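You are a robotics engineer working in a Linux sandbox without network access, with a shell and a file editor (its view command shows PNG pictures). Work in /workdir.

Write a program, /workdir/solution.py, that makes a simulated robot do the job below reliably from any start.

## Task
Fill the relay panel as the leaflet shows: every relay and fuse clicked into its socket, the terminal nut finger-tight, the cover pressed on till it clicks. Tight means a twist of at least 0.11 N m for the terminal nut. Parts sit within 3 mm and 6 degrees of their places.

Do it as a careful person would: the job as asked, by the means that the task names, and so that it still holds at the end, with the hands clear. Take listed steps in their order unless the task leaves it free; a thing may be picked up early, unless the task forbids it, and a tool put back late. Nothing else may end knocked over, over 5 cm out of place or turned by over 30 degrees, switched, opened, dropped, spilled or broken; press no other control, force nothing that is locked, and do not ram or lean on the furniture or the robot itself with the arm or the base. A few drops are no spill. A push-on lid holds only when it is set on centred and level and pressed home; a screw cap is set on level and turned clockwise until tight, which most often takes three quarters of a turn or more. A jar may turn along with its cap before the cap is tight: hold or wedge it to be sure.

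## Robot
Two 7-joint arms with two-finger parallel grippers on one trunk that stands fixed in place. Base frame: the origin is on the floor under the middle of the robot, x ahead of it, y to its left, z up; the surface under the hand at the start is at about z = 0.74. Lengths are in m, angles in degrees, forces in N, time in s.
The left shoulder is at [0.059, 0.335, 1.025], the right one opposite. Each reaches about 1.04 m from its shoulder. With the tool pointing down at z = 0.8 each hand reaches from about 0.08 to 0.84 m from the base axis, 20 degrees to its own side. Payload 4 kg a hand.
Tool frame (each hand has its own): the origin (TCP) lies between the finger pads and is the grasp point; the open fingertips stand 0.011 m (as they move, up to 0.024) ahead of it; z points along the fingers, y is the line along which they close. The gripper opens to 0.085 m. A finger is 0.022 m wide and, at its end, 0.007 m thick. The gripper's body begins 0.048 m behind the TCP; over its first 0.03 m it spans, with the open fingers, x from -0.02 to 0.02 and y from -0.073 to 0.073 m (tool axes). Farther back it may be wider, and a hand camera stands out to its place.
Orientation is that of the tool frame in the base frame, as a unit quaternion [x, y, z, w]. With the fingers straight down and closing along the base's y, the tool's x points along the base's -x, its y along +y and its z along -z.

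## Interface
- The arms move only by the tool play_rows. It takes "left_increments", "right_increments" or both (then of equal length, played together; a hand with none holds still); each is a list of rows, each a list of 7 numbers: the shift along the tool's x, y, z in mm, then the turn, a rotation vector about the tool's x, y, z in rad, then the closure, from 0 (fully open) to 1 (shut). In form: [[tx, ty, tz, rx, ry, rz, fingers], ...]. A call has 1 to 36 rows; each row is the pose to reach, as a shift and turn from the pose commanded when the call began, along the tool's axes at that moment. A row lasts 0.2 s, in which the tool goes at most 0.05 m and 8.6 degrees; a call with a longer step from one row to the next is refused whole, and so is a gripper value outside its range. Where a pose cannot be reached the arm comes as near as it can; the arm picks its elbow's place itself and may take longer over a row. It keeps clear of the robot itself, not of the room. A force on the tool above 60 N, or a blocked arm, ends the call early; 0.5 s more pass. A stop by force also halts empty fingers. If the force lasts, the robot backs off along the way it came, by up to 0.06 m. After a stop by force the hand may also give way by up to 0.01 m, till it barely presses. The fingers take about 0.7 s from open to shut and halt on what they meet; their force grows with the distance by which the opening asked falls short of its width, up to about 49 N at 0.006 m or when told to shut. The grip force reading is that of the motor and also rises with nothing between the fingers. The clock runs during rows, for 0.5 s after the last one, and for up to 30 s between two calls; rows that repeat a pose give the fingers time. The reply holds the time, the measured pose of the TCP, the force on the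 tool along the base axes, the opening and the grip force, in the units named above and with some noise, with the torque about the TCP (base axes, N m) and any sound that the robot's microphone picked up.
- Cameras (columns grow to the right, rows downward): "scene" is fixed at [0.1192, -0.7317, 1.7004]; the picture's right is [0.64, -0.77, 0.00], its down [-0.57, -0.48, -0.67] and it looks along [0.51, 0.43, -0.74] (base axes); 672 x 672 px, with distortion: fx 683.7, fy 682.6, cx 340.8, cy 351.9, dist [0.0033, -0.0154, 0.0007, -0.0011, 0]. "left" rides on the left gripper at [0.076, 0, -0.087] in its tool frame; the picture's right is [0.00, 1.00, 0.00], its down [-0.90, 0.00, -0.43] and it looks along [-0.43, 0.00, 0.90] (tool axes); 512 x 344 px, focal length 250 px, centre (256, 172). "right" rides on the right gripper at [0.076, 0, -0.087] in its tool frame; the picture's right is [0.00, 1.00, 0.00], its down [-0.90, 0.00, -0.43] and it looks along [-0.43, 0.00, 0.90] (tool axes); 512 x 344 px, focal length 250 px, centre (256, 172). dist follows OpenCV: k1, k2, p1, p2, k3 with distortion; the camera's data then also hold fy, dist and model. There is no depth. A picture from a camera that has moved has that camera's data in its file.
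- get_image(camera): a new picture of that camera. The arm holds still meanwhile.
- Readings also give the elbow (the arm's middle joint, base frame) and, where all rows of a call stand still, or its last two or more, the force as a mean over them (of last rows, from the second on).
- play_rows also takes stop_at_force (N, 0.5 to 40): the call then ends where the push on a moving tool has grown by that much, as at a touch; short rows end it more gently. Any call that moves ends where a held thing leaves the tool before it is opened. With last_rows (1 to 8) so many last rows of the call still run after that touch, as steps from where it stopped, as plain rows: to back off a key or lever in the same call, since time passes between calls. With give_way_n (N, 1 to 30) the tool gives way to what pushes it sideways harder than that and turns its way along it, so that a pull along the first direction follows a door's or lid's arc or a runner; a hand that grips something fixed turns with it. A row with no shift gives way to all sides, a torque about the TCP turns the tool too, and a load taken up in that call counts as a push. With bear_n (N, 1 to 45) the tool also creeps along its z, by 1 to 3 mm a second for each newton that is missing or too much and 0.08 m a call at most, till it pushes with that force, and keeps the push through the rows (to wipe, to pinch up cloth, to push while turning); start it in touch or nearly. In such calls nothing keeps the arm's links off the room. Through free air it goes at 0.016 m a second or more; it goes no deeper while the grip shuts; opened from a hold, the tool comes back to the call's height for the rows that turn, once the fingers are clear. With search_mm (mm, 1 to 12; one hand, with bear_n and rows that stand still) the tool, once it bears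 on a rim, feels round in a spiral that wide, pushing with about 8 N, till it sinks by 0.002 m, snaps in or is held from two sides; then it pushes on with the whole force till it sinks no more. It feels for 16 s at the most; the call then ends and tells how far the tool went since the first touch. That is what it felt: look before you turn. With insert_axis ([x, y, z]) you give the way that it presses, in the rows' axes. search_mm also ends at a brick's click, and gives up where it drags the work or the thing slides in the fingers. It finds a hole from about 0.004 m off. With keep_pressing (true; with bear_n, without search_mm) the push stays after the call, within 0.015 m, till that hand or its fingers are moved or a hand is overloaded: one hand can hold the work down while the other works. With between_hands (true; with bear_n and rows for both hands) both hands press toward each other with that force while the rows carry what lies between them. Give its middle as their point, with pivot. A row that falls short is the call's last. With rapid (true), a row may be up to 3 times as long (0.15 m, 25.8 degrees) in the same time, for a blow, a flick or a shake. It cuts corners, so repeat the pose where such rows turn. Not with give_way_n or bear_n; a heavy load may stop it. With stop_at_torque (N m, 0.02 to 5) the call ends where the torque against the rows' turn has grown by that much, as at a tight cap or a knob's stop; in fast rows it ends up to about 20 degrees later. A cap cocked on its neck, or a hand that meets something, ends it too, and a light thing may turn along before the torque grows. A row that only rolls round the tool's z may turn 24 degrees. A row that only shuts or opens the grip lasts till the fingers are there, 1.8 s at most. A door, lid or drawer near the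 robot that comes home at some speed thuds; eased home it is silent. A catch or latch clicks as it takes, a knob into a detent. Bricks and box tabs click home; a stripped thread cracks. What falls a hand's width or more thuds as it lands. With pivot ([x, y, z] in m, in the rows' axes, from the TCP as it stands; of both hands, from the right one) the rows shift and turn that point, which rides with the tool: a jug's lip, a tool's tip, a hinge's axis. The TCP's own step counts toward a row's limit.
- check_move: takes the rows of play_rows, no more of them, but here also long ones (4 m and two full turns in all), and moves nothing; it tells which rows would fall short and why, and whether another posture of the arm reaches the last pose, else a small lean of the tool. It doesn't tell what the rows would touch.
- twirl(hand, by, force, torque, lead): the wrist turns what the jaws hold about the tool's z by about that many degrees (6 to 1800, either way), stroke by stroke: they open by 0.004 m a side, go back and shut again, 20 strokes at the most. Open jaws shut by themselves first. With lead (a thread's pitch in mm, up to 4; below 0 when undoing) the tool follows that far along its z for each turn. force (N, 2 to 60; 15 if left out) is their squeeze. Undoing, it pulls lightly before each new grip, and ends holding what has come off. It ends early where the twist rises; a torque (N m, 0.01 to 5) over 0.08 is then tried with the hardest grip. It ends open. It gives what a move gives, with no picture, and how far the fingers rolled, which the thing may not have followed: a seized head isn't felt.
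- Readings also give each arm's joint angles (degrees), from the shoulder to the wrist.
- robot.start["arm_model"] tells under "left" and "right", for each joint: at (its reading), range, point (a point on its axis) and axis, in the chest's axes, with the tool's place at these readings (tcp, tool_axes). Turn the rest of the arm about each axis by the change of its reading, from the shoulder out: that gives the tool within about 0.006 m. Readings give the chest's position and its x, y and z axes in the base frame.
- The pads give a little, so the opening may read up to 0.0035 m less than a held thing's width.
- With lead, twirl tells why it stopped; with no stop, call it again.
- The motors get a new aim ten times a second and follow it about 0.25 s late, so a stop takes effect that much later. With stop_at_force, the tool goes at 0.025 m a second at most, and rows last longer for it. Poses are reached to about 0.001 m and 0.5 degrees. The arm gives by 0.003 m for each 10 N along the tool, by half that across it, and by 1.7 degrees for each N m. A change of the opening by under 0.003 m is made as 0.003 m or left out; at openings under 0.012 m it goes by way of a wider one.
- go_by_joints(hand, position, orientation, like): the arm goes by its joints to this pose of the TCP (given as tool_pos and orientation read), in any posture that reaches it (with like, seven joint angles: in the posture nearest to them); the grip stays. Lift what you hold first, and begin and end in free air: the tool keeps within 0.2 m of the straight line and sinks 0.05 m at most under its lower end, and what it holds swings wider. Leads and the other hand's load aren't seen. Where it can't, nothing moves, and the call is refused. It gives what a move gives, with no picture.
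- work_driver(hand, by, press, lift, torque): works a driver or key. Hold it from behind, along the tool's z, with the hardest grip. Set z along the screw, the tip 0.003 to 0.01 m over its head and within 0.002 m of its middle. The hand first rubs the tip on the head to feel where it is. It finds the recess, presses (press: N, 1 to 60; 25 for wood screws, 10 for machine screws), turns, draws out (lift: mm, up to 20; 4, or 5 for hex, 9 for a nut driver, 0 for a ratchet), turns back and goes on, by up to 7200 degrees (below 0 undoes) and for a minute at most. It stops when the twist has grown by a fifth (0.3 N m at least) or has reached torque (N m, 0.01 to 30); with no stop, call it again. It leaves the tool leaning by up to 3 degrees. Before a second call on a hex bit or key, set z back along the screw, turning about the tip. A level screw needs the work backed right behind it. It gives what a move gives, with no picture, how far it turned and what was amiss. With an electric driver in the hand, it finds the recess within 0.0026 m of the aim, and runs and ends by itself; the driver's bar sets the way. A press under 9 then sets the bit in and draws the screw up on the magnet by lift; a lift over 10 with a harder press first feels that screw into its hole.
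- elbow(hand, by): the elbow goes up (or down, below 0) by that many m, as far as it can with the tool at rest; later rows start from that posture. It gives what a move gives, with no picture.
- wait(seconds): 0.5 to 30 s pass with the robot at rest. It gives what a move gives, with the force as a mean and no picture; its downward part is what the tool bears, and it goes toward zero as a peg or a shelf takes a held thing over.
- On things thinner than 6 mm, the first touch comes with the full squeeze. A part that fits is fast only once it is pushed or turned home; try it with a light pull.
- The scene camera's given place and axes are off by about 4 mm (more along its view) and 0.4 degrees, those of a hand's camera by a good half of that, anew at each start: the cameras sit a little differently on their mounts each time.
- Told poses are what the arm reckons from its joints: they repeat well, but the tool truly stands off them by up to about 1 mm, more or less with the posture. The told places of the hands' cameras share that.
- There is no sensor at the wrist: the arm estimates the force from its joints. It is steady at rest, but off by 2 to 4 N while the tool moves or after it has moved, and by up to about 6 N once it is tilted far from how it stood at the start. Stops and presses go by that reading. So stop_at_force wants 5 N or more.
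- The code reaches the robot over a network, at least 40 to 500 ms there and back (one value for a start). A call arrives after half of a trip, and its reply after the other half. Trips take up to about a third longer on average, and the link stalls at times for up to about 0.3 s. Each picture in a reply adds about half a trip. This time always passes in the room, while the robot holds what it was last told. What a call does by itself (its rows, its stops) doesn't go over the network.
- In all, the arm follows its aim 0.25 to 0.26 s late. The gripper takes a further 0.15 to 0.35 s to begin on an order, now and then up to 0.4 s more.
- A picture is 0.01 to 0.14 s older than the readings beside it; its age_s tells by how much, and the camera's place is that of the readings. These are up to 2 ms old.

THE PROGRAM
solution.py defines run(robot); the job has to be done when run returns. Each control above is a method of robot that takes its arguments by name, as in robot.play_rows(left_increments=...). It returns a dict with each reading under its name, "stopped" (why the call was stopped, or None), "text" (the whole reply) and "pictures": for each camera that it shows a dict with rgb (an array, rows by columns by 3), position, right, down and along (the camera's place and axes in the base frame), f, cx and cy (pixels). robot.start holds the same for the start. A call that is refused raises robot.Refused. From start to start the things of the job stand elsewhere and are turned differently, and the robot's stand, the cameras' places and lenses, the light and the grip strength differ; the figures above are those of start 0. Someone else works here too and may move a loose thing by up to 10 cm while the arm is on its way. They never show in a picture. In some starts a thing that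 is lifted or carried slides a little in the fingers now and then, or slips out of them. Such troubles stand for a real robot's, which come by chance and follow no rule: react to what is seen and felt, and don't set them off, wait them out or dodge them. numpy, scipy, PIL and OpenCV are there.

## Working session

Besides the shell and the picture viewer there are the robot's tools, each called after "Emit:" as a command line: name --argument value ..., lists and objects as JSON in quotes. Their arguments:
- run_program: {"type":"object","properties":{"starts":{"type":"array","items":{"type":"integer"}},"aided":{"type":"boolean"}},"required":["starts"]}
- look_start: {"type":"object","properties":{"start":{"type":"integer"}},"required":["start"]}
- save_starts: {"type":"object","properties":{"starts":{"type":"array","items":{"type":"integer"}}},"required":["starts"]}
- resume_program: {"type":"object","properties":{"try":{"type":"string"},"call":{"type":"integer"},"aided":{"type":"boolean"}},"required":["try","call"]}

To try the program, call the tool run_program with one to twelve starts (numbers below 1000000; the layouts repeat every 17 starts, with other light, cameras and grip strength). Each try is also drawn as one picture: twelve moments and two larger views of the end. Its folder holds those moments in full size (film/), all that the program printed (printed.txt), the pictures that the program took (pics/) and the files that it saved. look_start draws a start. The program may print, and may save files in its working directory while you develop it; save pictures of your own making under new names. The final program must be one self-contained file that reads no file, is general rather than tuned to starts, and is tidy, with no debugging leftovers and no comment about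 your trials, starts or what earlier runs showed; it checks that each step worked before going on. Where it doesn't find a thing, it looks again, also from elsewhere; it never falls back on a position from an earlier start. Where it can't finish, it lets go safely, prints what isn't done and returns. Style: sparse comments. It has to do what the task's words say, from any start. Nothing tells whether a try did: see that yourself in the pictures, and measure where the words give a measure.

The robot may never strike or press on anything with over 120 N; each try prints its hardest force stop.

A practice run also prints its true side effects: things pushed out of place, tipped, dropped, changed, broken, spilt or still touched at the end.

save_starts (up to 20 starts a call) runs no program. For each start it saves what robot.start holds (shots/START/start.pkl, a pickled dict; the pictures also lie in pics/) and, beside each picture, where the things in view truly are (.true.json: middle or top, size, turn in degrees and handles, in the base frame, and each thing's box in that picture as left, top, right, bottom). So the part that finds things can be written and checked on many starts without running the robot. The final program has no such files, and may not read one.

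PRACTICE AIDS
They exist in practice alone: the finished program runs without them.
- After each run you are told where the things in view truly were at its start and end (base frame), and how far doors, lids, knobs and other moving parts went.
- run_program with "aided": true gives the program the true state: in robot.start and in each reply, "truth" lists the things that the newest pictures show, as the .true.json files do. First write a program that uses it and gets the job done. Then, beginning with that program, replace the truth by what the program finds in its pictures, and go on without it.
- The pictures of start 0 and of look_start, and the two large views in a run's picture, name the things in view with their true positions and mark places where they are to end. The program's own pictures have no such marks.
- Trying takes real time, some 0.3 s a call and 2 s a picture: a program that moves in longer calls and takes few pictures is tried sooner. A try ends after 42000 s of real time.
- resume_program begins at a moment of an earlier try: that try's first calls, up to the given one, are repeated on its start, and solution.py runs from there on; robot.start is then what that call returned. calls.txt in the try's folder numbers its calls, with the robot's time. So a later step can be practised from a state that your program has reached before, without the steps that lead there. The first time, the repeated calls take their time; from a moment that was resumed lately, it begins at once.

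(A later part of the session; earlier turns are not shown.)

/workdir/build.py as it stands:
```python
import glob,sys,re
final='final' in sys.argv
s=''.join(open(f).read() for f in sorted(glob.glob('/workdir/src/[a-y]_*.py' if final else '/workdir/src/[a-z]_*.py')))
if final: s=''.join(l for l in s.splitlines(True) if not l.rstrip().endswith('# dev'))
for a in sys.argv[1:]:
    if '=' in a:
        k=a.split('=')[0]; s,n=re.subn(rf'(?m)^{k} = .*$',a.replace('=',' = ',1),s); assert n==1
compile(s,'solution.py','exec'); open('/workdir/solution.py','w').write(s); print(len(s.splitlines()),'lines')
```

```bash
cd /workdir && cat src/i_steps.py
```

```text
# ---------------------------------------------------------------- the job

class Job(Worker):
    def __init__(self, robot):
        super().__init__(robot)
        self.failed, self.dragged, self.brushed = [], [], []
        self.measured = self.doubted = False
        self.cover_place = self.cover_seen = None

    @contextmanager
    def trying(self, T):
        """Notes a grip that went wrong, so that another is chosen next time."""
        try:
            yield
        except Trouble:
            self.failed.append(T)
            raise

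    def reach_for(self, arm, T, name):
        self.rig.move(arm, T @ shift(z=-0.03), 0.02)
        if self.rig.feel(arm, T) > 2.5 * MM:
            raise Trouble(f"the fingers met something on their way to the {name}")

    def close_on(self, arm, part, slack=0.0, least=OPEN):
        """Shuts the fingers on a part, and takes it as the load if the opening fits it or is over the least."""
        self.rig.grip(arm, 0)
        load = replace(part, T=inv(arm.T) @ part.T)
        T = squared(load, arm.width, slack)
        if T is not None:
            arm.load, arm.span = replace(load, T=T), arm.width - slack / 2
        elif arm.width > least:
            arm.load, arm.span = load, least
        else:
            raise Trouble(f"the fingers did not get the {part.name} (opening {arm.width / MM:.0f} mm)")

    def lift(self, arm, way, force=15):
        name = arm.load.name
        if self.rig.feel(arm, shift(*way) @ arm.aim, 5 * MM, force) > 8 * MM:
            self.rig.release(arm, 5 * MM)
            raise Trouble(f"the {name} does not come free")

    def plan(self, part, seat):
        """The best grip on a loose part, or else the way to drag it to where it can be gripped; or None."""
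        arms, bench, solids = self.rig.arms, self.bench, self.bench.solids(part)

        def best_after(pull):
            return choose_grip(arms, replace(part, T=shift(*pull) @ part.T), seat, solids, self.failed, bearing(bench.panel[:3, 0]))

        def is_good(grip):
            return grip is not None and grip.cost < DRAG_COST

        grip = best_after(np.zeros(3))
        if is_good(grip):
            return grip
        ways = pulls(part, Solids(bench.things(part)), bearing(bench.tray[:3, 0]) if bench.on_tray(part.at) else 0)[:10]
        for way in itertools.chain((way for way in ways if is_good(best_after(way))), ways):
            tried = [level for at, pull, level in self.dragged if np.linalg.norm(part.at - at) < 0.012 and angle(way, pull) < 20]
            levels, pull = [level for level in ("low", "high", "top") if level not in tried], bench.harmless(part, way)
            if pull is not None and (drag := dragging(arms, part, pull, levels, solids, self.failed)):
                return drag
        return grip

    def size_up(self, part, grip, seat):
        """Measures a part from near, and gives the grip that suits it as it lies."""
        for _ in range(0 if self.bench.blends_in(part) else 3):
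            arm, T, before = grip.arm, part.T @ grip.F, part.at
            with self.trying(T):
                self.bench.update(self.look_around(arm, T @ shift(z=-HOVER), before, grip.opening), before)
            if part not in self.bench.loose:
                self.rig.lost = part
                raise Trouble(f"the {part.name} is not where it was seen")
            grip = self.plan(part, seat)
            if grip is None:
                raise Trouble(f"there is no room to grip the {part.name}")
            if grip.arm is arm and np.linalg.norm(part.at - before) < 0.015:
                break
        return grip

    def drag(self, part, grip):
        """Slides a part along with the shut fingertips; it has then to be found anew."""
        rig, arm, T = self.rig, grip.arm, part.T @ grip.F
        self.dragged.append((part.at, grip.pull, grip.purpose))
        if grip.purpose == "top":
            self.reach_for(arm, shift(z=6 * MM) @ T, part.name)
            if rig.feel(arm, shift(z=-6 * MM) @ T, MM, 6) < 1.5 * MM:
                raise Trouble(f"the fingertips did not meet the {part.name}")
            rig.move(arm, shift(z=-3 * MM) @ arm.aim)
        else:
            self.reach_for(arm, T, part.name)
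        rig.feel(arm, shift(*grip.pull) @ arm.aim, 4 * MM, 12)
        rig.line(arm, shift(*0.015 * UP - 2 * MM * unit(grip.pull)) @ arm.aim, 0.01)
        self.bench.loose.remove(part)
        rig.lost = replace(part, T=shift(*grip.pull * 0.7) @ part.T)

    def take(self, part, grip):
        self.reach_for(grip.arm, part.T @ grip.F, part.name)
        self.close_on(grip.arm, part, least=LEAST_SHARE * grip.width if grip.purpose == "move" else OPEN)
        self.bench.loose.remove(part)
        if self.bench.over_panel(part.at):
            self.lift(grip.arm, 0.04 * UP, 40 if grip.purpose == "seat" else 15)
        else:
            self.lift(grip.arm, 0.02 * (part.T[:3, 2] if part.T[2, 2] > 0.9 else UP))

    def pick(self, part, grip, seat):
        rig, bench = self.rig, self.bench
        grip = self.size_up(part, grip, seat)
        arm, T = grip.arm, part.T @ grip.F
        if bench.over_panel(part.at):
            self.brushed += [other for other in bench.seated if other not in self.brushed
                             and np.linalg.norm(other.at - part.at) < (0.05 if grip.pull is None else 0.07)]
        with self.trying(T):
            self.go(arm, T @ shift(z=-HOVER))
            rig.grip(arm, grip.opening)
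            try:
                with rig.visiting(arm, grip.opening):
                    (self.take if grip.pull is None else self.drag)(part, grip)
            except Trouble:
                rig.lost = part
                bench.update(self.look_around(arm, T @ shift(z=-HOVER - 0.03), part.at, grip.opening), part.at)
                raise
        self.measured = grip.purpose == "seat"
        if grip.purpose == "move":
            self.lay_down(arm)
        elif grip.pull is not None and bench.on_tray(part.at):
            self.survey()

    def lay_down(self, arm):
        rig, bench, part = self.rig, self.bench, arm.load
        if part.kind is COVER:
            T = seating(arm, inv(part.T), arm.span, self.cover_place, bench.solids())
        else:
            T = resting(arm, bench.free_spot(), bench.solids())
        if T is None:
            raise Trouble(f"there is no place to put the {part.name} down")
        self.go(arm, shift(z=0.04) @ T)
        with rig.visiting(arm):
            rig.move(arm, shift(z=0.02) @ T, 0.02)
            rig.feel(arm, T, 1.5 * MM, 6)
            part.T = arm.T @ part.T
            if part.kind is COVER:
                bench.cover = part
            else:
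                bench.loose.append(part)
            rig.release(arm, 0.012)

    def locate(self, kind, colour):
        """The loose parts of this sort. It first looks for what has gone astray, and all over the table if need be."""
        bench, lost, self.rig.lost = self.bench, self.rig.lost, None
        if lost and (lost.kind, lost.colour) in bench.missing():
            self.search_near(lost.at)
        self.search_panel()
        if not bench.of_sort(kind, colour):
            self.survey()
            self.search_panel()
        if not bench.of_sort(kind, colour):
            bench.ruled_out = []
            raise Stuck(f"no {Part(kind, colour, None).name} is to be seen")
        return bench.of_sort(kind, colour)

    def fetch(self, kind, colour, seat):
        """Picks up such a part, or else does what brings that nearer."""
        parts = self.locate(kind, colour)
        parts = [part for part in parts if self.bench.over_panel(part.at)] or parts
        if plans := [(grip, part) for part in parts if (grip := self.plan(part, seat))]:
            grip, part = min(plans, key=lambda p: p[0].cost - 2 * p[1].quality)
            return self.pick(part, grip, seat)
        pairs = [(np.linalg.norm(part.at - other.at), other) for part in parts for other in self.bench.loose]
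        for distance, other in sorted(pairs, key=lambda pair: pair[0]):
            if 0 < distance < 0.06 and (grip := self.plan(other, None)):
                return self.pick(other, grip, None)
        self.failed, self.dragged = [], []
        self.bench.loose = [part for part in self.bench.loose if part not in parts]
        raise Stuck(f"the {parts[0].name} cannot be gripped")

    def hand_over(self, giver, seat):
        """The other hand takes the part by its top."""
        rig, taker = self.rig, self.rig.other(giver)

        def choose():
            part = replace(giver.load, T=giver.T @ giver.load.T)
            for margin in (1.8 * MM, MM):
                if grip := taking(taker, part, (giver.T, giver.span), seat, self.bench.solids(), margin):
                    return part, grip, part.T @ grip.F
            raise Trouble(f"the {part.name} cannot be handed over as it is held")

        self.go(giver, presenting(giver, inv(giver.load.T), self.bench.solids()))
        views = [self.look_at_load(giver, giver)]
        part, grip, T = choose()
        for stand in (T @ shift(-0.045, 0, -0.07), T @ shift(0.02, 0, -0.055)):
            if taker.solve(stand) is not None and self.bench.solids().admit(stand, grip.opening):
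                self.travel(taker, stand)
                rig.grip(taker, grip.opening)
                views.append(self.look_at_load(taker, giver))
        self.measure_load(giver, views, (1, 1, 2.5))
        part, grip, T = choose()
        self.travel(taker, T @ shift(z=-0.045))
        rig.grip(taker, grip.opening)
        with rig.visiting(taker, grip.opening):
            self.reach_for(taker, T, part.name)
            self.close_on(taker, part, 4 * MM)
            try:
                rig.release(giver, 0.018)
            finally:
                rig.move(giver, giver.aim @ shift(z=-0.06), 0.02)
            taker.span = taker.width
            self.measure_load(taker, [self.look_at_load(arm, taker) for arm in (giver, taker)], (1, 2, 1.5))
        self.measured = True

    def examine(self, arm):
        """Measures a load that is held by its top; a small one is shown to the other hand's camera as well."""
        other, lookers = self.rig.other(arm), [arm]
        if arm.load.kind is not COVER:
            T, eye = meeting(self.bench.solids(), turn("x", -arm.sign * 45) @ downward((0, 0, 0), 0),
                             turn("x", arm.sign * 45) @ downward((0, 0, 0), -90 * arm.sign) @ shift(z=-0.065))
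            self.go(arm, T)
            self.travel(other, eye)
            self.rig.grip(other, 0.05)
            lookers.append(other)
        self.measure_load(arm, [self.look_at_load(each, arm) for each in lookers], (3, 3, 6))
        self.measured = True

    def line_up(self, arm, place):
        """Hovers with the load over its place on the panel; gives the tool pose at which it sits there."""
        bench, part = self.bench, arm.load
        T = seating(arm, inv(part.T), arm.span, bench.panel @ place, bench.solids())
        self.go(arm, shift(z=0.065 if part.kind is COVER else 0.05) @ T)
        view = self.look_at_load(arm, arm)
        seen = fit_load([view], part, (1, 1, 2), False)[0]
        pixels = [view.project(apply(A, corners(part.kind.body)))[0] for A in (part.T, seen)]
        moved = np.linalg.norm(pixels[1] - pixels[0], axis=1).mean()
        self.note(moved=moved, by=untwist(seen @ inv(part.T)) * (1e3, 1e3, 1e3, 57, 57, 57) if part.kind is COVER else 0)  # dev
        self.doubted = moved > 4.5 and not self.doubted
        if self.doubted:
            self.measured = False
            raise Trouble(f"the {part.name} has slid in the fingers")
        view.block(part.T, [grown(b, 2 * MM) for b in part.kind.boxes])
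        view.told = arm.T @ view.told
        panel, = adjust([view], [PANEL], [bench.panel], (1.5, 1.5, 0, 0, 0, 0.2), (4, 3, 2, 2, 1.5, 1.5))
        return panel @ inv(bench.panel) @ T

    def lower(self, arm, T, least, most):
        """Lowers the load toward its seat till it touches, which has to be between these heights over it."""
        self.rig.move(arm, shift(z=most + 0.01) @ T, 0.02)
        self.rig.move(arm, shift(z=most + MM) @ T, 5 * MM)
        height = self.rig.feel(arm, T, MM, 6)
        if not least <= height < most:
            raise Trouble(f"the {arm.load.name} does not stand right on its place")
        return height

    def press_top(self, arm, part, T, aside=0.0):
        """Presses on a part in its socket with the shut fingertips; tells how high over its seat it then stands."""
        rig, top = self.rig, touching(T, apply(part.T, (aside, 0, part.kind.body[1, 2])))
        rig.grip(arm, 0)
        rig.move(arm, shift(z=0.02) @ top, 0.015)
        if rig.feel(arm, shift(z=-8 * MM) @ top, MM, 6) > 4 * MM:
            rig.shove(arm)
        return arm.T[2, 3] - top[2, 3]

    def press_in(self, arm, part, T):
        """Presses home a part that sticks in its socket; if it still does not click, it is gripped to be drawn out."""
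        rig, opening, above = self.rig, arm.width, arm.aim
        for aside in (0, 6 * MM, -6 * MM):
            self.press_top(arm, part, T, aside)
            if rig.clicked():
                return self.bench.seated.append(part)
        rig.move(arm, above, 0.015)
        rig.grip(arm, opening + 4 * MM)
        rig.lost = part
        self.reach_for(arm, shift(z=2 * MM) @ T, part.name)
        self.close_on(arm, part)
        raise Trouble(f"the {part.name} did not click home")

    def recheck(self):
        """Presses once more on the seated parts that the fingers may have brushed; one that is not home counts as loose."""
        rig, bench = self.rig, self.bench
        for part in [] if rig.holder() else list(self.brushed):
            solids = bench.solids(part)
            for grip, arm in itertools.product(top_grips(part.kind, (0,)), rig.arms):
                if (T := seating(arm, grip.F, grip.width, part.T, solids)) is not None:
                    self.go(arm, shift(z=0.05) @ T)
                    with rig.visiting(arm):
                        if not -4 * MM < self.press_top(arm, part, T) < 2 * MM:
                            bench.seated.remove(part)
                            rig.lost = part
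                    self.brushed.remove(part)
                    break

    def insert(self, arm, place):
        """Presses a relay or fuse into its socket till it clicks."""
        rig, part = self.rig, replace(arm.load, T=self.bench.panel @ place)
        T = self.line_up(arm, place)
        self.measured, rig.sounds = False, ""
        with rig.visiting(arm):
            self.lower(arm, T, 0, 0.0145)
            rig.wiggle_in(arm)
            entered = arm.T[2, 3] - T[2, 3] < 7 * MM
            if entered and not rig.clicked():
                rig.shove(arm)
            if rig.clicked():
                self.bench.seated.append(part)
            elif not (entered and rig.holds_fast(arm)):
                raise Trouble(f"the {part.name} did not go into its socket")
            rig.release(arm, 7 * MM if part.kind is FUSE else 4 * MM)
            rig.move(arm, shift(z=T[2, 3] + 0.035 - arm.aim[2, 3]) @ arm.aim, 0.015)
            if part not in self.bench.seated:
                self.press_in(arm, part, T)

    def screw_on(self, arm, place):
        """Sets the nut on its stud and turns it tight, in eighths of a turn since fuses stand next to it."""
        rig, part = self.rig, arm.load
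        T = self.line_up(arm, place)
        self.measured = False
        with rig.visiting(arm):
            height = self.lower(arm, T, 4 * MM, 0.013)
            start, arm.load = arm.aim.copy(), None

            def stroke(depth, degrees):
                rig.move(arm, start @ shift(z=np.clip(depth, 0, height)) @ turn("z", max(0, -degrees)))
                return rig.twirl(arm, degrees)

            depth, tight = 0.0, 0
            while tight < 2 and depth < height + 3 * MM:
                tight = tight + 1 if stroke(depth, 45) else 0
                depth += LEAD / 8
            self.note(height=height, depth=depth)  # dev
            if tight < 2 or depth < height - 2.5 * MM:
                for back in np.arange(min(depth, height), -MM, -LEAD / 8):
                    stroke(back, -45)
                self.close_on(arm, replace(part, T=arm.T @ part.T))
                self.lift(arm, 0.02 * UP)
                raise Trouble("the nut did not run down its thread")
            self.bench.seated.append(replace(part, T=self.bench.panel @ place))
            rig.move(arm, shift(z=0.03) @ arm.aim, 0.015)

    def fetch_cover(self, seat):
        """Takes the cover by its handle; from too far away it is first drawn nearer."""
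        rig, bench = self.rig, self.bench
        lost, rig.lost = rig.lost, None
        self.cover_seen = lost if lost and lost.kind is COVER else self.cover_seen
        if bench.cover is None and self.cover_seen:
            with suppress(Trouble):
                self.search_cover(self.cover_seen)
        if bench.cover is None:
            self.survey()
        for looked in (False, True):
            cover = bench.cover
            grip = cover and cover_grip(rig.arms, cover, seat, bench.solids(cover))
            if grip is None:
                bench.cover = None
                raise Stuck("the cover is out of sight or out of reach")
            arm, T, self.cover_seen = grip.arm, cover.T @ grip.F, replace(cover)
            if not looked and not bench.update_cover(self.look_around(arm, T @ shift(z=-0.1), cover.at, grip.opening, cover)):
                raise Trouble("the cover is not where it was seen")
        self.go(arm, T @ shift(z=-0.05))
        rig.grip(arm, grip.opening)
        with rig.visiting(arm, grip.opening):
            self.reach_for(arm, T, "cover")
            if grip.purpose == "seat":
                self.close_on(arm, cover)
                bench.cover, self.measured = None, True
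                if self.cover_place is None:
                    self.cover_place = cover.T
                self.lift(arm, 0.04 * UP)
            else:
                rig.grip(arm, 0.022)
                rig.feel(arm, shift(*0.08 * unit((STATION - cover.at) * (1, 0.2, 0))) @ T, 5 * MM, 12)
                cover.T = arm.T @ inv(grip.F)
                rig.grip(arm, grip.opening)
                rig.move(arm, shift(z=0.04) @ arm.aim, 0.01)

    def press_on(self, arm, place):
        """Sets the cover on the panel and presses it home."""
        rig, part = self.rig, arm.load
        T = self.line_up(arm, place)
        rig.sounds = ""
        with rig.visiting(arm):
            if self.lower(arm, T, 0, 0.02) > 4.5 * MM:
                rig.wiggle_in(arm)
            for _ in range(2):
                if not rig.clicked() and arm.T[2, 3] - T[2, 3] < 5 * MM:
                    rig.shove(arm)
            if not rig.clicked():
                raise Trouble("the cover did not click home")
            self.bench.seated.append(replace(part, T=self.bench.panel @ place))
            rig.release(arm, 0.03)

    def fit(self, kind, colour, place):
        """Takes such a part step by step to its place on the panel, unless too much goes wrong."""
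        rig, bench, count, setbacks = self.rig, self.bench, len(self.bench.seated), 0
        seat = bench.panel @ place
        for _ in range(16):
            arm = rig.holder()
            try:
                if arm is None:
                    setbacks = 0
                    self.fetch_cover(seat) if kind is COVER else self.fetch(kind, colour, seat)
                elif setbacks > 5:
                    rig.lost = replace(arm.load, T=arm.T @ arm.load.T)
                    rig.release(arm, 5 * MM)
                elif setbacks > 2 or (arm.load.kind, arm.load.colour) != (kind, colour):
                    self.lay_down(arm)
                elif seating(arm, inv(arm.load.T), arm.span, seat, bench.solids()) is not None:
                    if not self.measured:
                        self.examine(arm)
                    else:
                        {NUT: self.screw_on, COVER: self.press_on}.get(kind, self.insert)(arm, place)
                elif kind in (NUT, COVER) or angle(arm.load.T[:3, 2], -UP) < 60:
                    self.lay_down(arm)
                else:
                    self.hand_over(arm, seat)
            except Trouble as trouble:
                print(f"Setback: {trouble}.")
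                setbacks += 1
                if isinstance(trouble, Stuck):
                    return
            if len(bench.seated) > count:
                return

    def insist(self, action, *arguments):
        for _ in range(3):
            try:
                return action(*arguments)
            except Trouble as trouble:
                print(f"Setback: {trouble}.")

    def work(self):
        self.insist(self.survey)
        for count in range(1, len(STEPS) + 1) if self.bench.panel is not None else ():
            for _ in range(3):
                for item in self.bench.undone(STEPS[:count]):
                    self.fit(*item)
                    self.insist(self.recheck)
            if self.bench.undone(STEPS[:count]):
                break
        self.insist(lambda: self.rig.holder() and self.lay_down(self.rig.holder()))
        for arm in self.rig.arms:
            self.insist(self.park, arm)
        undone = [Part(kind, colour, None).name for kind, colour, _ in self.bench.undone(STEPS)]
        print(f"Not done: {', '.join(undone)}." if undone else "All parts are in, the nut is tight and the cover is on.")


def run(robot):
    Job(robot).work()
```

```bash
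cd /workdir && python build.py SPILL=9 STICK=1 && cat src/z_dev.py | head -150
```

```text
2323 lines


# ======== development tracing
import pickle, time, traceback, builtins
LIMIT = None
DROP = 0
SPILL = 0
STICK = 0
PROBE = 0
class Stop(BaseException): pass
class Recorder:
    def __init__(s, robot):
        s.r, s.start, s.Refused, s.log, s.truth, s.clock = robot, robot.start, robot.Refused, [], {}, 0.0
        s.last = None
    def __getattr__(s, name):
        def call(**kw):
            try: r = getattr(s.r, name)(**kw)
            except s.Refused as x:
                s.log.append((name, kw, str(x))); log('REFUSED', name, str(x)[:150]); raise
            k = dict(r); k['pictures'] = {c: {a: b for a, b in p.items() if a != 'rgb'} for c, p in (r.get('pictures') or {}).items()}
            s.log.append((name, kw, k)); s.clock = r.get('clock', s.clock)
            if name == 'twirl' and 'stopped' in r['text']: log('  .', r['text'].splitlines()[-3:])
            if name == 'get_image': s.last = r.get('truth')
            heard = [l for l in r['text'].splitlines() if l.startswith('heard') or 'leant' in l]
            why = (r.get('stopped') or '')
            if (why and 'as much as was asked' not in why and 'it sank' not in why) or heard: log('  .', name, '' if 'it sank' in why else why[:110], *heard)
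            return r
        return call
REC = None; LOG = None; DEPTH = [0]
def log(*a):
    LOG.write(f'{len(REC.log):4d} {REC.clock:6.1f} ' + ' ' * DEPTH[0] + ' '.join(str(x) for x in a) + '\n'); LOG.flush()
def print(*a): log('!!', *a)
def versus(part, T=None):
    T = part.T if T is None else T
    c = apply(T, [0, 0, {RELAY: .007, FUSE: .0055, NUT: .0095, COVER: .0385}[part.kind]])
    ts = [t for t in REC.last or [] if part.kind.name in t['name'] and (part.kind in (NUT, COVER) or part.colour in t['name'])]
    out = f'{part.name} at {np.round(c, 3)} q{part.quality:.2f} tilt{angle(T[:3, 2], UP):.0f}'
    if ts:
        t = min(ts, key=lambda t: np.linalg.norm(c - t['centre'])); out += f" err {np.round((c - t['centre']) * 1e3, 1)} t{t.get('tilt')}"
    return out
def traced(cls, name, before=None, after=None):
    f = getattr(cls, name)
    def g(self, *a, **k):
        if before: log(name, before(self, *a, **k))
        DEPTH[0] += 1
        try: r = f(self, *a, **k)
        finally: DEPTH[0] -= 1
        if after and (text := after(self, r, *a, **k)): log(name, '->', text)
        return r
    setattr(cls, name, g)
def gtext(g, part): return g and f'{g.arm.side} {g.purpose} c{g.cost:.1f} w{g.width * 1e3:.0f} o{g.opening * 1e3:.0f} lean{angle((part.T @ g.F)[:3, 2], -UP):.0f}' + ('' if g.pull is None else f' pull{np.round(g.pull * 1e3)}')
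CASES = []
def fields(p): return p.kind.name, p.colour, p.T.copy()
def trace():
    shoot, develop, measure, update = Rig.shoot, Worker.develop, Worker.measure_load, Bench.update
    def shoot2(s, arm):
        r = shoot(s, arm); r[0]['index'] = len(REC.log); return r
    def develop2(s, arm, shot):
        v = develop(s, arm, shot); v.index = shot[0]['index']; return v
    def measure2(s, arm, views, *a, **k):
        c = dict(tag='load', spread=a[0], views=[v.index for v in views], side=arm.side, before=fields(arm.load), span=arm.span); CASES.append(c)
        r = measure(s, arm, views, *a, **k); c['after'] = fields(arm.load); return r
    def update2(s, views, around):
        c = dict(tag='update', views=[v.index for v in views], around=around, before=[fields(p) for p in s.loose], fixtures=s.fixtures()); CASES.append(c)
        r = update(s, views, around); c['after'] = [fields(p) for p in s.loose]; return r
    Rig.shoot, Worker.develop, Worker.measure_load, Bench.update = shoot2, develop2, measure2, update2
    Worker.note = lambda s, **k: log('note', *(f'{a}={np.round(b, 4)}' for a, b in k.items()))
    traced(Worker, 'survey', lambda s: '', lambda s, r: f'missing {[(k.name, c) for k, c in s.bench.missing().elements()]}')
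    traced(Worker, 'search_near', lambda s, p: np.round(p, 3), lambda s, r, p: f'missing {[(k.name, c) for k, c in s.bench.missing().elements()]}')
    traced(Worker, 'measure_load', None, lambda s, r, arm, *a, **k: versus(arm.load, arm.T @ arm.load.T) + f' in hand {np.round(arm.load.at * 1e3, 1)} {angle(arm.load.T[:3, 2], -UP):.1f}')
    traced(Job, 'plan', None, lambda s, g, part, seat: f'{versus(part)} {gtext(g, part)}')
    traced(Job, 'pick', lambda s, p, g, seat: p.name)
    traced(Job, 'close_on', None, lambda s, r, arm, *a, **k: f'{arm.width * 1e3:.1f} F{arm.force}')
    for n in ('hand_over', 'lay_down', 'examine', 'insert', 'screw_on', 'press_on'): traced(Job, n, lambda s, arm, *a: arm.side)
    def lined(s, T, arm, place):
        CASES.append(dict(tag='hover', views=[max(i + 1 for i, e in enumerate(REC.log) if e[0] == 'get_image')], side=arm.side, before=fields(arm.load), span=arm.span, fixtures=s.bench.fixtures(), place=place))
        s.T_seat = T; return f'correction {np.round((T[:3, 3] - arm.aim[:3, 3] + [0, 0, .05]) * 1e3, 1)}'
    traced(Job, 'line_up', None, lined)
    traced(Rig, 'feel', None, lambda s, r, arm, T, *a: r > .0012 and a[-1:] != (40,) and f'short {r * 1e3:.1f} {np.round((arm.T[:3, 3] - T[:3, 3]) * 1e3, 1)}')
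    for n in ('wiggle_in', 'shove'): traced(Rig, n, None, lambda s, r, arm, *a, **k: f'off {np.round((arm.T[:3, 3] - JOB.T_seat[:3, 3]) * 1e3, 1)} F{arm.force}')
    traced(Job, 'fetch_cover', lambda s, seat: s.bench.cover and versus(s.bench.cover), lambda s, r, seat: s.bench.cover and versus(s.bench.cover))
    def fit0(s, kind, colour, *a):
        if LIMIT is not None and len(s.bench.seated) >= LIMIT: raise Stop()
        return f'==== {colour} {kind.name}'
    traced(Job, 'fit', fit0)
    fc = fit_cover
    def fit_cover2(views, start):
        r = fc(views, start); CASES.append(dict(tag='cover', views=[v.index for v in views], start=start, after=fields(r), fixtures=JOB.bench.fixtures())); return r
    globals()['fit_cover'] = fit_cover2
    press = Job.press_on; left = [DROP]
    def press2(s, arm, place):
        if not left[0]: return press(s, arm, place)
        left[0] -= 1; rng = np.random.default_rng(int(abs(s.rig.robot.start['right_tool_pos'][0]) * 1e4) + left[0] + len(REC.log))
        T = shift(z=.065) @ seating(arm, inv(arm.load.T), arm.span, s.bench.panel @ place, s.bench.solids()); A = raised(arm.aim, T[2, 3])
        f = rng.uniform(.25, 1); v = untwist(inv(A) @ T); log('TEST DROP at', round(f, 2))
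        s.go(arm, A @ twist(v * max(0, f - .15))); P = between(arm.aim, A @ twist(v * f), .02)
        s.rig.play(arm, P + P[-1:] * 2, [1.0] * max(0, len(P) - 2) + [closure_for(.019)] * min(len(P) + 2, 4)); s.rig.grip(arm, 0)
        raise Trouble('test drop left it in the fingers')
    Job.press_on = press2
    traced(Worker, 'search_panel', None, lambda s, r: any(s.bench.blends_in(p) for p in s.bench.loose) and [versus(p) for p in s.bench.loose if s.bench.blends_in(p)])
    line_up = Job.line_up; done = set(); rng = np.random.default_rng(int(abs(REC.start['right_tool_pos'][0]) * 1e4) + SPILL)
    chosen = {int(rng.choice([1, 3])), int(rng.choice([0, 2, 4])), *rng.choice(range(5, 16), SPILL, False).tolist()} if SPILL else ()
    def line_up2(s, arm, place):
        n = len(s.bench.seated)
        if n not in chosen or n in done or arm.load.kind is COVER: return line_up(s, arm, place)
        done.add(n); part = arm.load; b = s.bench
        for _ in range(30):
            at = shift(*rng.uniform(-.025, .025, 2), .0) @ place @ turn('z', rng.uniform(-15, 15))
            T = seating(arm, inv(part.T), arm.span, b.panel @ shift(z=.045) @ at, b.solids())
            if T is not None: break
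        log('TEST SPILL', part.name); s.go(arm, T); s.rig.play(arm, [arm.aim], [closure_for(arm.width + .004)]); s.rig.grip(arm, 0)
        raise Trouble('test spill left it in the fingers')
    Job.line_up = line_up2
    traced(Job, 'press_top', None, lambda s, r, arm, part, *a: f'{part.name} {r * 1e3:.1f}')
    wiggle, shove, holds = Rig.wiggle_in, Rig.shove, Rig.holds_fast; fake = [0]; stuck = set()
    def wiggle2(s, arm):
        n = len(JOB.bench.seated); fake[0] = 0
        if STICK and n in (1, 3, 6, 12) and n not in stuck:
            stuck.add(n); fake[0] = 1; log('TEST STICK')
            s.play(arm, [arm.aim] * 5, bear_n=8, search_mm=4, insert_axis=(-arm.aim[2, :3]).tolist()); fake[0] = not s.clicked() and arm.T[2, 3] - JOB.T_seat[2, 3] < .007; return
        wiggle(s, arm)
        if PROBE and s.clicked() and n < 15 and n not in stuck:
            inward = unit((arm.shoulder - arm.aim[:3, 3]) * (1, 1, 0)); side = np.cross(UP, inward); B = np.array([inward, side, UP]); Fs = []
            for v in (-20 * UP, 3 * inward, 2 * side, 20 * UP - 3 * inward - 2 * side):
                v = inv(arm.aim)[:3, :3] @ v
                r = REC.play_rows(**{arm.side + '_increments': [[*(v * f).tolist(), 0, 0, 0, arm.closure] for f in (.5, 1, 1, 1)]}); Fs.append(B @ r[arm.side + '_contact_force'])
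            log('PROBE', arm.side, round(np.linalg.norm((arm.shoulder - arm.aim[:3, 3])[:2]), 2), round(angle(arm.aim[:3, 2], -UP)), *np.round([Fs[0] - Fs[3], Fs[1] - Fs[0], Fs[2] - Fs[1]], 1).ravel())
    def holds2(s, arm):
        r = holds(s, arm) if not fake[0] else True
        fake[0] = 0; return r
    Rig.wiggle_in, Rig.holds_fast, Rig.shove = wiggle2, holds2, lambda s, arm: s.feel(arm, shift(z=-.02) @ arm.aim, MM, 5) if fake[0] else shove(s, arm)
JOB = None
def final_look():
    arm = JOB.rig.arms[1]; JOB.travel(arm, downward(JOB.bench.panel[:3, 3] + (-.08, 0, .33), 0)); JOB.look(arm)
    log('END', JOB.bench.panel[:2, 3].round(4), [(t['centre'], t['yaw'], t['tilt']) for t in REC.last or [] if 'cover' in t['name'] or 'nut' in t['name']])
def run(robot, path='log.txt'):
    global REC, LOG, JOB
    REC, LOG, t0 = Recorder(robot), open(path, 'w'), time.time()
    trace(); JOB = Job(REC)
    try: JOB.work(); final_look()
    except Stop: pass
    except Exception: log(traceback.format_exc()); builtins.print(traceback.format_exc()[-400:])
    finally:
        if path == 'log.txt': pickle.dump((robot.start, REC.log), open('record.pkl', 'wb'))
        pickle.dump(dict(cases=CASES, cams={a.side: a.camera and vars(a.camera) for a in JOB.rig.arms}, panel=JOB.bench.panel), open(path.replace('log.txt', 'cases.pkl'), 'wb'))
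    builtins.print(f'seated {len(JOB.bench.seated)} clock {REC.clock:.0f} real {time.time() - t0:.0f} cpu {time.process_time():.0f}')
```

Emit:
run_program --starts '[11,13,9,16,3,6]' --aided true

```text
start 11: the program ran to its end; ended at 4192 s after 2398 calls; force stops 0; side effects: none; picture: runs/023_start11/film.png
truly, at the start (base frame, m): grey panel relay middle [0.724, 0.06, 0.757], turned -23.0 degrees; black panel relay middle [0.678, 0.44, 0.754], turned 108.0 degrees; purple panel relay middle [0.856, 0.181, 0.754], turned 90.0 degrees; black panel relay middle [0.549, 0.162, 0.757], turned 111.0 degrees; grey panel relay middle [0.367, 0.169, 0.754], turned 88.0 degrees; green thirty amp fuse middle [0.537, 0.532, 0.744], turned -49.0 degrees; blue sixty amp fuse middle [0.449, -0.024, 0.744], turned 71.0 degrees; yellow twenty amp fuse middle [0.468, 0.235, 0.744], turned -94.0 degrees; red fifty amp fuse middle [0.488, -0.088, 0.744], turned 117.0 degrees; orange forty amp fuse middle [0.446, 0.444, 0.744], turned 144.0 degrees; red fifty amp fuse middle [0.711, 0.463, 0.744], turned -120.0 degrees; yellow twenty amp fuse middle [0.771, 0.36, 0.744], turned -143.0 degrees; orange forty amp fuse middle [0.426, 0.127, 0.744], turned 114.0 degrees; green thirty amp fuse middle [0.547, 0.474, 0.744], turned 85.0 degrees; blue sixty amp fuse middle [0.472, 0.048, 0.744], turned 1.0 degrees; terminal nut middle [0.484, 0.108, 0.749], turned -52.0 degrees
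truly, at the end (base frame, m): grey panel relay middle [0.666, -0.087, 0.791], turned 90.0 degrees; black panel relay middle [0.666, -0.042, 0.79], turned 90.0 degrees; purple panel relay middle [0.666, 0.004, 0.791], turned 90.0 degrees; black panel relay middle [0.666, 0.05, 0.79], turned -90.0 degrees; grey panel relay middle [0.666, 0.096, 0.79], turned 90.0 degrees; green thirty amp fuse middle [0.573, 0.096, 0.788], turned -90.0 degrees; blue sixty amp fuse middle [0.612, -0.087, 0.788], turned 90.0 degrees; yellow twenty amp fuse middle [0.612, 0.051, 0.788], turned -90.0 degrees; red fifty amp fuse middle [0.612, 0.096, 0.788], turned 90.0 degrees; orange forty amp fuse middle [0.573, -0.087, 0.788], turned -90.0 degrees; red fifty amp fuse middle [0.573, -0.042, 0.788], turned -90.0 degrees; yellow twenty amp fuse middle [0.573, 0.005, 0.788], turned -90.0 degrees; orange forty amp fuse middle [0.612, 0.004, 0.788], turned -90.0 degrees; green thirty amp fuse middle [0.612, -0.042, 0.788], turned 90.0 degrees; blue sixty amp fuse middle [0.573, 0.05, 0.788], turned 90.0 degrees; terminal nut middle [0.45, 0.005, 0.75], turned 30.0 degrees
seated 15 clock 4192 real 3312 cpu 109

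start 13: the program ran to its end; ended at 7993 s after 3753 calls; force stops 0; side effects: none; picture: runs/023_start13/film.png
truly, at the start (base frame, m): grey panel relay middle [0.667, 0.274, 0.762], turned -127.0 degrees; black panel relay middle [0.499, -0.016, 0.754], turned 6.0 degrees; purple panel relay middle [0.67, 0.388, 0.754], turned -180.0 degrees; black panel relay middle [0.558, 0.109, 0.758], turned -173.0 degrees; grey panel relay middle [0.462, 0.037, 0.754], turned -101.0 degrees; green thirty amp fuse middle [0.521, -0.19, 0.744], turned -89.0 degrees; blue sixty amp fuse middle [0.538, 0.372, 0.744], turned 164.0 degrees; yellow twenty amp fuse middle [0.384, 0.117, 0.744], turned 84.0 degrees; red fifty amp fuse middle [0.87, 0.227, 0.744], turned 57.0 degrees; orange forty amp fuse middle [0.482, 0.134, 0.744], turned 127.0 degrees; red fifty amp fuse middle [0.763, 0.164, 0.744], turned 90.0 degrees; yellow twenty amp fuse middle [0.553, 0.05, 0.744], turned -129.0 degrees; orange forty amp fuse middle [0.774, 0.087, 0.744], turned -107.0 degrees; green thirty amp fuse middle [0.55, 0.254, 0.744], turned -42.0 degrees; blue sixty amp fuse middle [0.699, 0.22, 0.761], turned 0.0 degrees; terminal nut middle [0.44, -0.159, 0.749], turned 135.0 degrees
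truly, at the end (base frame, m): grey panel relay middle [0.716, -0.188, 0.79], turned -90.0 degrees; black panel relay middle [0.716, -0.142, 0.79], turned -90.0 degrees; purple panel relay middle [0.716, -0.096, 0.79], turned 90.0 degrees; black panel relay middle [0.716, -0.05, 0.79], turned 90.0 degrees; grey panel relay middle [0.716, -0.004, 0.79], turned 90.0 degrees; green thirty amp fuse middle [0.662, -0.142, 0.788], turned -90.0 degrees; blue sixty amp fuse middle [0.662, -0.187, 0.788], turned 90.0 degrees; yellow twenty amp fuse middle [0.623, -0.096, 0.788], turned -90.0 degrees; red fifty amp fuse middle [0.623, -0.142, 0.788], turned 90.0 degrees; orange forty amp fuse middle [0.662, -0.096, 0.788], turned 90.0 degrees; red fifty amp fuse middle [0.662, -0.004, 0.788], turned 90.0 degrees; yellow twenty amp fuse middle [0.662, -0.05, 0.788], turned 90.0 degrees; orange forty amp fuse middle [0.623, -0.188, 0.788], turned 90.0 degrees; green thirty amp fuse middle [0.623, -0.003, 0.788], turned 90.0 degrees; blue sixty amp fuse middle [0.623, -0.05, 0.788], turned 90.0 degrees; terminal nut middle [0.464, 0.005, 0.75], turned -150.0 degrees
seated 15 clock 7993 real 5659 cpu 246

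start 9: the program ran to its end; ended at 4534 s after 2380 calls; force stops 0; side effects: none; picture: runs/023_start9/film.png
truly, at the start (base frame, m): grey panel relay middle [0.403, 0.063, 0.754], turned 164.0 degrees; black panel relay middle [0.417, 0.248, 0.754], turned -170.0 degrees; purple panel relay middle [0.489, -0.106, 0.754], turned 172.0 degrees; black panel relay middle [0.44, 0.12, 0.754], turned 25.0 degrees; grey panel relay middle [0.514, 0.36, 0.754], turned 147.0 degrees; green thirty amp fuse middle [0.487, 0.162, 0.744], turned 83.0 degrees; blue sixty amp fuse middle [0.522, 0.009, 0.748], turned -97.0 degrees; yellow twenty amp fuse middle [0.404, 0.369, 0.744], turned 87.0 degrees; red fifty amp fuse middle [0.406, -0.132, 0.744], turned 136.0 degrees; orange forty amp fuse middle [0.455, 0.043, 0.744], turned 115.0 degrees; red fifty amp fuse middle [0.684, 0.232, 0.752], turned -166.0 degrees; yellow twenty amp fuse middle [0.623, 0.293, 0.757], turned -81.0 degrees; orange forty amp fuse middle [0.697, 0.141, 0.744], turned 36.0 degrees; green thirty amp fuse middle [0.743, 0.409, 0.748], turned -129.0 degrees; blue sixty amp fuse middle [0.579, 0.194, 0.749], turned 165.0 degrees; terminal nut middle [0.735, -0.214, 0.749], turned 137.0 degrees
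truly, at the end (base frame, m): grey panel relay middle [0.666, -0.138, 0.79], turned 90.0 degrees; black panel relay middle [0.666, -0.092, 0.79], turned 90.0 degrees; purple panel relay middle [0.666, -0.046, 0.79], turned -90.0 degrees; black panel relay middle [0.666, 0.0, 0.79], turned 90.0 degrees; grey panel relay middle [0.666, 0.046, 0.79], turned 90.0 degrees; green thirty amp fuse middle [0.612, -0.092, 0.788], turned 90.0 degrees; blue sixty amp fuse middle [0.612, -0.138, 0.788], turned 90.0 degrees; yellow twenty amp fuse middle [0.612, 0.0, 0.788], turned -90.0 degrees; red fifty amp fuse middle [0.612, 0.046, 0.788], turned 90.0 degrees; orange forty amp fuse middle [0.573, -0.138, 0.788], turned -90.0 degrees; red fifty amp fuse middle [0.573, -0.092, 0.788], turned 90.0 degrees; yellow twenty amp fuse middle [0.573, -0.046, 0.788], turned -90.0 degrees; orange forty amp fuse middle [0.612, -0.046, 0.788], turned 90.0 degrees; green thirty amp fuse middle [0.573, 0.046, 0.788], turned -90.0 degrees; blue sixty amp fuse middle [0.573, 0.0, 0.788], turned 90.0 degrees; terminal nut middle [0.45, 0.006, 0.75], turned -120.0 degrees
seated 15 clock 4533 real 3490 cpu 117

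start 16: the program ran to its end; ended at 3925 s after 1920 calls; force stops 0; side effects: none; picture: runs/023_start16/film.png
truly, at the start (base frame, m): grey panel relay middle [0.531, 0.098, 0.754], turned -173.0 degrees; black panel relay middle [0.618, 0.185, 0.767], turned 14.0 degrees; purple panel relay middle [0.404, 0.076, 0.754], turned 104.0 degrees; black panel relay middle [0.442, -0.067, 0.754], turned 179.0 degrees; grey panel relay middle [0.452, -0.011, 0.754], turned -75.0 degrees; green thirty amp fuse middle [0.563, -0.017, 0.747], turned -30.0 degrees; blue sixty amp fuse middle [0.485, -0.119, 0.744], turned -43.0 degrees; yellow twenty amp fuse middle [0.773, 0.179, 0.744], turned 96.0 degrees; red fifty amp fuse middle [0.744, 0.261, 0.752], turned -88.0 degrees; orange forty amp fuse middle [0.484, 0.154, 0.744], turned -81.0 degrees; red fifty amp fuse middle [0.376, 0.152, 0.744], turned 134.0 degrees; yellow twenty amp fuse middle [0.658, 0.071, 0.748], turned 158.0 degrees; orange forty amp fuse middle [0.805, 0.091, 0.744], turned -123.0 degrees; green thirty amp fuse middle [0.657, 0.043, 0.751], turned -95.0 degrees; blue sixty amp fuse middle [0.401, 0.274, 0.744], turned 150.0 degrees; terminal nut middle [0.595, -0.29, 0.749], turned -49.0 degrees
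truly, at the end (base frame, m): grey panel relay middle [0.716, -0.004, 0.79], turned 90.0 degrees; black panel relay middle [0.716, -0.142, 0.79], turned -90.0 degrees; purple panel relay middle [0.716, -0.096, 0.79], turned 90.0 degrees; black panel relay middle [0.716, -0.05, 0.791], turned 90.0 degrees; grey panel relay middle [0.716, -0.188, 0.79], turned -90.0 degrees; green thirty amp fuse middle [0.662, -0.142, 0.788], turned -90.0 degrees; blue sixty amp fuse middle [0.623, -0.05, 0.788], turned 90.0 degrees; yellow twenty amp fuse middle [0.662, -0.05, 0.788], turned 90.0 degrees; red fifty amp fuse middle [0.623, -0.142, 0.788], turned 90.0 degrees; orange forty amp fuse middle [0.662, -0.096, 0.788], turned -90.0 degrees; red fifty amp fuse middle [0.662, -0.004, 0.788], turned 90.0 degrees; yellow twenty amp fuse middle [0.623, -0.096, 0.788], turned 90.0 degrees; orange forty amp fuse middle [0.623, -0.188, 0.788], turned 90.0 degrees; green thirty amp fuse middle [0.623, -0.004, 0.788], turned -90.0 degrees; blue sixty amp fuse middle [0.662, -0.188, 0.788], turned 90.0 degrees; terminal nut middle [0.642, -0.222, 0.794], turned -44.0 degrees
seated 17 clock 3925 real 3108 cpu 94

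start 3: the program ran to its end; ended at 4054 s after 1762 calls; force stops 0; side effects: none; picture: runs/023_start3/film.png
truly, at the start (base frame, m): grey panel relay middle [0.623, 0.182, 0.762], turned 178.0 degrees; black panel relay middle [0.623, 0.008, 0.758], turned -102.0 degrees; purple panel relay middle [0.747, -0.127, 0.754], turned -79.0 degrees; black panel relay middle [0.571, 0.006, 0.758], turned 84.0 degrees; grey panel relay middle [0.442, -0.05, 0.754], turned -119.0 degrees; green thirty amp fuse middle [0.513, 0.038, 0.749], turned -136.0 degrees; blue sixty amp fuse middle [0.772, 0.34, 0.744], turned -44.0 degrees; yellow twenty amp fuse middle [0.7, 0.055, 0.749], turned -113.0 degrees; red fifty amp fuse middle [0.55, 0.217, 0.763], turned 1.0 degrees; orange forty amp fuse middle [0.511, -0.091, 0.744], turned -79.0 degrees; red fifty amp fuse middle [0.38, 0.025, 0.744], turned 127.0 degrees; yellow twenty amp fuse middle [0.6, 0.382, 0.744], turned 87.0 degrees; orange forty amp fuse middle [0.414, 0.184, 0.744], turned -178.0 degrees; green thirty amp fuse middle [0.46, 0.089, 0.744], turned 71.0 degrees; blue sixty amp fuse middle [0.494, 0.188, 0.744], turned -132.0 degrees; terminal nut middle [0.468, -0.243, 0.749], turned 80.0 degrees
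truly, at the end (base frame, m): grey panel relay middle [0.666, -0.054, 0.79], turned -90.0 degrees; black panel relay middle [0.666, -0.1, 0.79], turned 90.0 degrees; purple panel relay middle [0.666, -0.146, 0.79], turned 90.0 degrees; black panel relay middle [0.666, -0.192, 0.79], turned 90.0 degrees; grey panel relay middle [0.666, -0.238, 0.79], turned 90.0 degrees; green thirty amp fuse middle [0.612, -0.192, 0.788], turned 90.0 degrees; blue sixty amp fuse middle [0.612, -0.237, 0.788], turned 90.0 degrees; yellow twenty amp fuse middle [0.573, -0.146, 0.788], turned 90.0 degrees; red fifty amp fuse middle [0.573, -0.192, 0.788], turned -90.0 degrees; orange forty amp fuse middle [0.612, -0.146, 0.788], turned 90.0 degrees; red fifty amp fuse middle [0.612, -0.054, 0.788], turned 90.0 degrees; yellow twenty amp fuse middle [0.612, -0.1, 0.788], turned -90.0 degrees; orange forty amp fuse middle [0.573, -0.238, 0.788], turned 90.0 degrees; green thirty amp fuse middle [0.573, -0.054, 0.788], turned 90.0 degrees; blue sixty amp fuse middle [0.573, -0.1, 0.788], turned -90.0 degrees; terminal nut middle [0.592, -0.272, 0.794], turned 45.0 degrees
seated 17 clock 4053 real 3149 cpu 82

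start 6: the program ran to its end; ended at 4068 s after 1876 calls; force stops 0; side effects: fp fuse1 on the floor; picture: runs/023_start6/film.png
truly, at the start (base frame, m): grey panel relay middle [0.678, 0.334, 0.758], turned 89.0 degrees; black panel relay middle [0.627, 0.342, 0.754], turned -160.0 degrees; purple panel relay middle [0.473, 0.013, 0.754], turned 78.0 degrees; black panel relay middle [0.396, 0.167, 0.754], turned 122.0 degrees; grey panel relay middle [0.574, 0.061, 0.754], turned 85.0 degrees; green thirty amp fuse middle [0.826, 0.275, 0.744], turned -96.0 degrees; blue sixty amp fuse middle [0.705, 0.2, 0.749], turned -146.0 degrees; yellow twenty amp fuse middle [0.472, 0.185, 0.744], turned 49.0 degrees; red fifty amp fuse middle [0.761, 0.018, 0.744], turned -117.0 degrees; orange forty amp fuse middle [0.59, 0.356, 0.744], turned -113.0 degrees; red fifty amp fuse middle [0.753, -0.136, 0.744], turned 16.0 degrees; yellow twenty amp fuse middle [0.661, 0.409, 0.744], turned -28.0 degrees; orange forty amp fuse middle [0.645, 0.057, 0.744], turned -110.0 degrees; green thirty amp fuse middle [0.448, 0.238, 0.744], turned -87.0 degrees; blue sixty amp fuse middle [0.371, 0.026, 0.744], turned 67.0 degrees; terminal nut middle [0.512, -0.214, 0.749], turned 33.0 degrees
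truly, at the end (base frame, m): grey panel relay middle [0.666, -0.004, 0.791], turned 90.0 degrees; black panel relay middle [0.666, -0.142, 0.79], turned -90.0 degrees; purple panel relay middle [0.666, -0.096, 0.79], turned -90.0 degrees; black panel relay middle [0.666, -0.05, 0.79], turned 90.0 degrees; grey panel relay middle [0.666, -0.188, 0.79], turned 90.0 degrees; green thirty amp fuse middle [0.573, -0.004, 0.788], turned 90.0 degrees; yellow twenty amp fuse middle [0.612, -0.051, 0.788], turned 90.0 degrees; red fifty amp fuse middle [0.612, -0.004, 0.788], turned 90.0 degrees; orange forty amp fuse middle [0.612, -0.096, 0.788], turned 90.0 degrees; red fifty amp fuse middle [0.573, -0.142, 0.788], turned 90.0 degrees; yellow twenty amp fuse middle [0.573, -0.096, 0.788], turned 90.0 degrees; orange forty amp fuse middle [0.573, -0.189, 0.788], turned 90.0 degrees; green thirty amp fuse middle [0.612, -0.142, 0.788], turned 90.0 degrees; blue sixty amp fuse middle [0.612, -0.188, 0.788], turned -90.0 degrees; terminal nut middle [0.512, -0.214, 0.749], turned 33.0 degrees; relay panel cover middle [0.578, -0.397, 0.778], turned 20.0 degrees
seated 14 clock 4067 real 3046 cpu 112
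```

```bash
cd /workdir && for s in 11 13 9 6; do echo "--- $s"; grep -n -E '==== .*nut|TEST SPILL' runs/023_start$s/log.txt | tail -3 | cut -c1-100; tail -12 runs/023_start$s/log.txt | cut -c1-170; done
```

```text
--- 11
532:1533 3032.8   TEST SPILL nut
607:1803 3413.0 fit ==== red nut
688:2097 3797.4 fit ==== red nut
2358 4135.4  plan -> nut at [0.45  0.005 0.751] q0.70 tilt90 err [-0.6 -0.7  1.2] t90 left move c6.9 w18 o34 lean0
2358 4135.4  pick nut
2365 4141.4   plan -> nut at [0.451 0.007 0.75 ] q0.71 tilt88 err [-0.1 -0.4 -0.2] t90 left move c6.9 w19 o35 lean0
2370 4149.4   close_on -> 18.9 F[0.  1.9 2.5]
2372 4152.1   lay_down left
2377 4160.0  plan -> nut at [0.45  0.005 0.751] q0.71 tilt90 err [-0.7 -1.8  1.4] t90 left move c6.9 w18 o34 lean0
2377 4160.0  pick nut
2384 4165.9   plan -> nut at [0.451 0.006 0.75 ] q0.69 tilt90 err [ 0.5  0.3 -0. ] t90 left move c6.9 w18 o34 lean0
2388 4173.0   close_on -> 18.9 F[-0.6  2.   2.6]
2390 4175.7   lay_down left
2396 4188.0 !! Not done: nut, cover.
2398 4192.2 END [ 0.6191 -0.0095] [([0.45, 0.005, 0.75], 30.0, 90)]
--- 13
970:2856 6530.1   TEST SPILL nut
1044:3143 7006.9 fit ==== red nut
1126:3446 7501.2 fit ==== red nut
3712 7926.0  plan -> nut at [0.466 0.006 0.752] q0.70 tilt90 err [0.6 0.6 2.1] t90 left move c6.9 w18 o34 lean0
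3712 7926.0  pick nut
3719 7933.7   plan -> nut at [0.465 0.006 0.75 ] q0.70 tilt87 err [0.3 0.7 0.4] t90 left move c6.9 w19 o35 lean0
3724 7943.1   close_on -> 18.8 F[-0.1  1.2  2.9]
3726 7946.4   lay_down left
3731 7955.2  plan -> nut at [0.465 0.005 0.752] q0.70 tilt90 err [0.2 0.3 2.1] t90 left move c6.9 w18 o34 lean0
3731 7955.2  pick nut
3738 7962.7   plan -> nut at [0.466 0.005 0.75 ] q0.70 tilt87 err [0.6 0.3 0.3] t90 left move c6.9 w19 o35 lean0
3743 7972.1   close_on -> 18.8 F[-0.5  1.2  3.7]
3745 7975.2   lay_down left
3751 7988.6 !! Not done: nut, cover.
3753 7992.6 END [ 0.6698 -0.1096] [([0.464, 0.005, 0.75], -150.0, 90)]
--- 9
518:1518 3240.9   TEST SPILL nut
593:1795 3676.7 fit ==== red nut
682:2085 4101.8 fit ==== red nut
2351 4485.0   close_on -> 20.4 F[ 2.9 -1.1  0.5]
2352 4486.8   feel -> short 1.7 [0.3 0.3 1.6]
2353 4488.1   lay_down left
2358 4496.4  plan -> nut at [0.449 0.005 0.753] q0.65 tilt90 err [-0.5 -0.8  2.7] t90 left move c6.9 w20 o36 lean0
2358 4496.4  pick nut
2365 4504.7   plan -> nut at [0.45  0.005 0.75 ] q0.63 tilt95 err [-0.1 -0.7  0.4] t90 left move c6.9 w21 o37 lean0
2369 4511.9   feel -> short 1.3 [-0.3  0.2  1.3]
2370 4513.3   close_on -> 20.4 F[ 3.5 -2.5  0.8]
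2371 4514.8   feel -> short 1.4 [-0.2  0.1  1.4]
2372 4516.2   lay_down left
2378 4529.0 !! Not done: nut, cover.
2380 4533.2 END [ 0.6202 -0.06  ] [([0.45, 0.006, 0.75], -120.0, 90)]
--- 6
426:1276 2728.0   TEST SPILL blue fuse
497:1525 3282.8   TEST SPILL red fuse
560:1722 3672.9   TEST SPILL orange fuse
1775 3803.6   wiggle_in -> off [ 0.1 -0.9  1.7] F[-1.6  0.2  0.2]
1778 3808.1 fit ==== blue fuse
1778 3808.1  survey 
1779 3809.7   note detour=[0.29 0.48 1.02]
1827 3926.4  survey -> missing [('fuse', 'blue')]
1827 3926.4  !! Setback: no blue fuse is to be seen.
1827 3926.4 fit ==== blue fuse
1827 3926.4  survey 
1873 4054.3  survey -> missing [('fuse', 'blue')]
1873 4054.3  !! Setback: no blue fuse is to be seen.
1874 4063.1 !! Not done: blue fuse, nut, cover.
1876 4067.2 END [ 0.619  -0.1101] [([0.512, -0.214, 0.749], 33.0, 0)]
```

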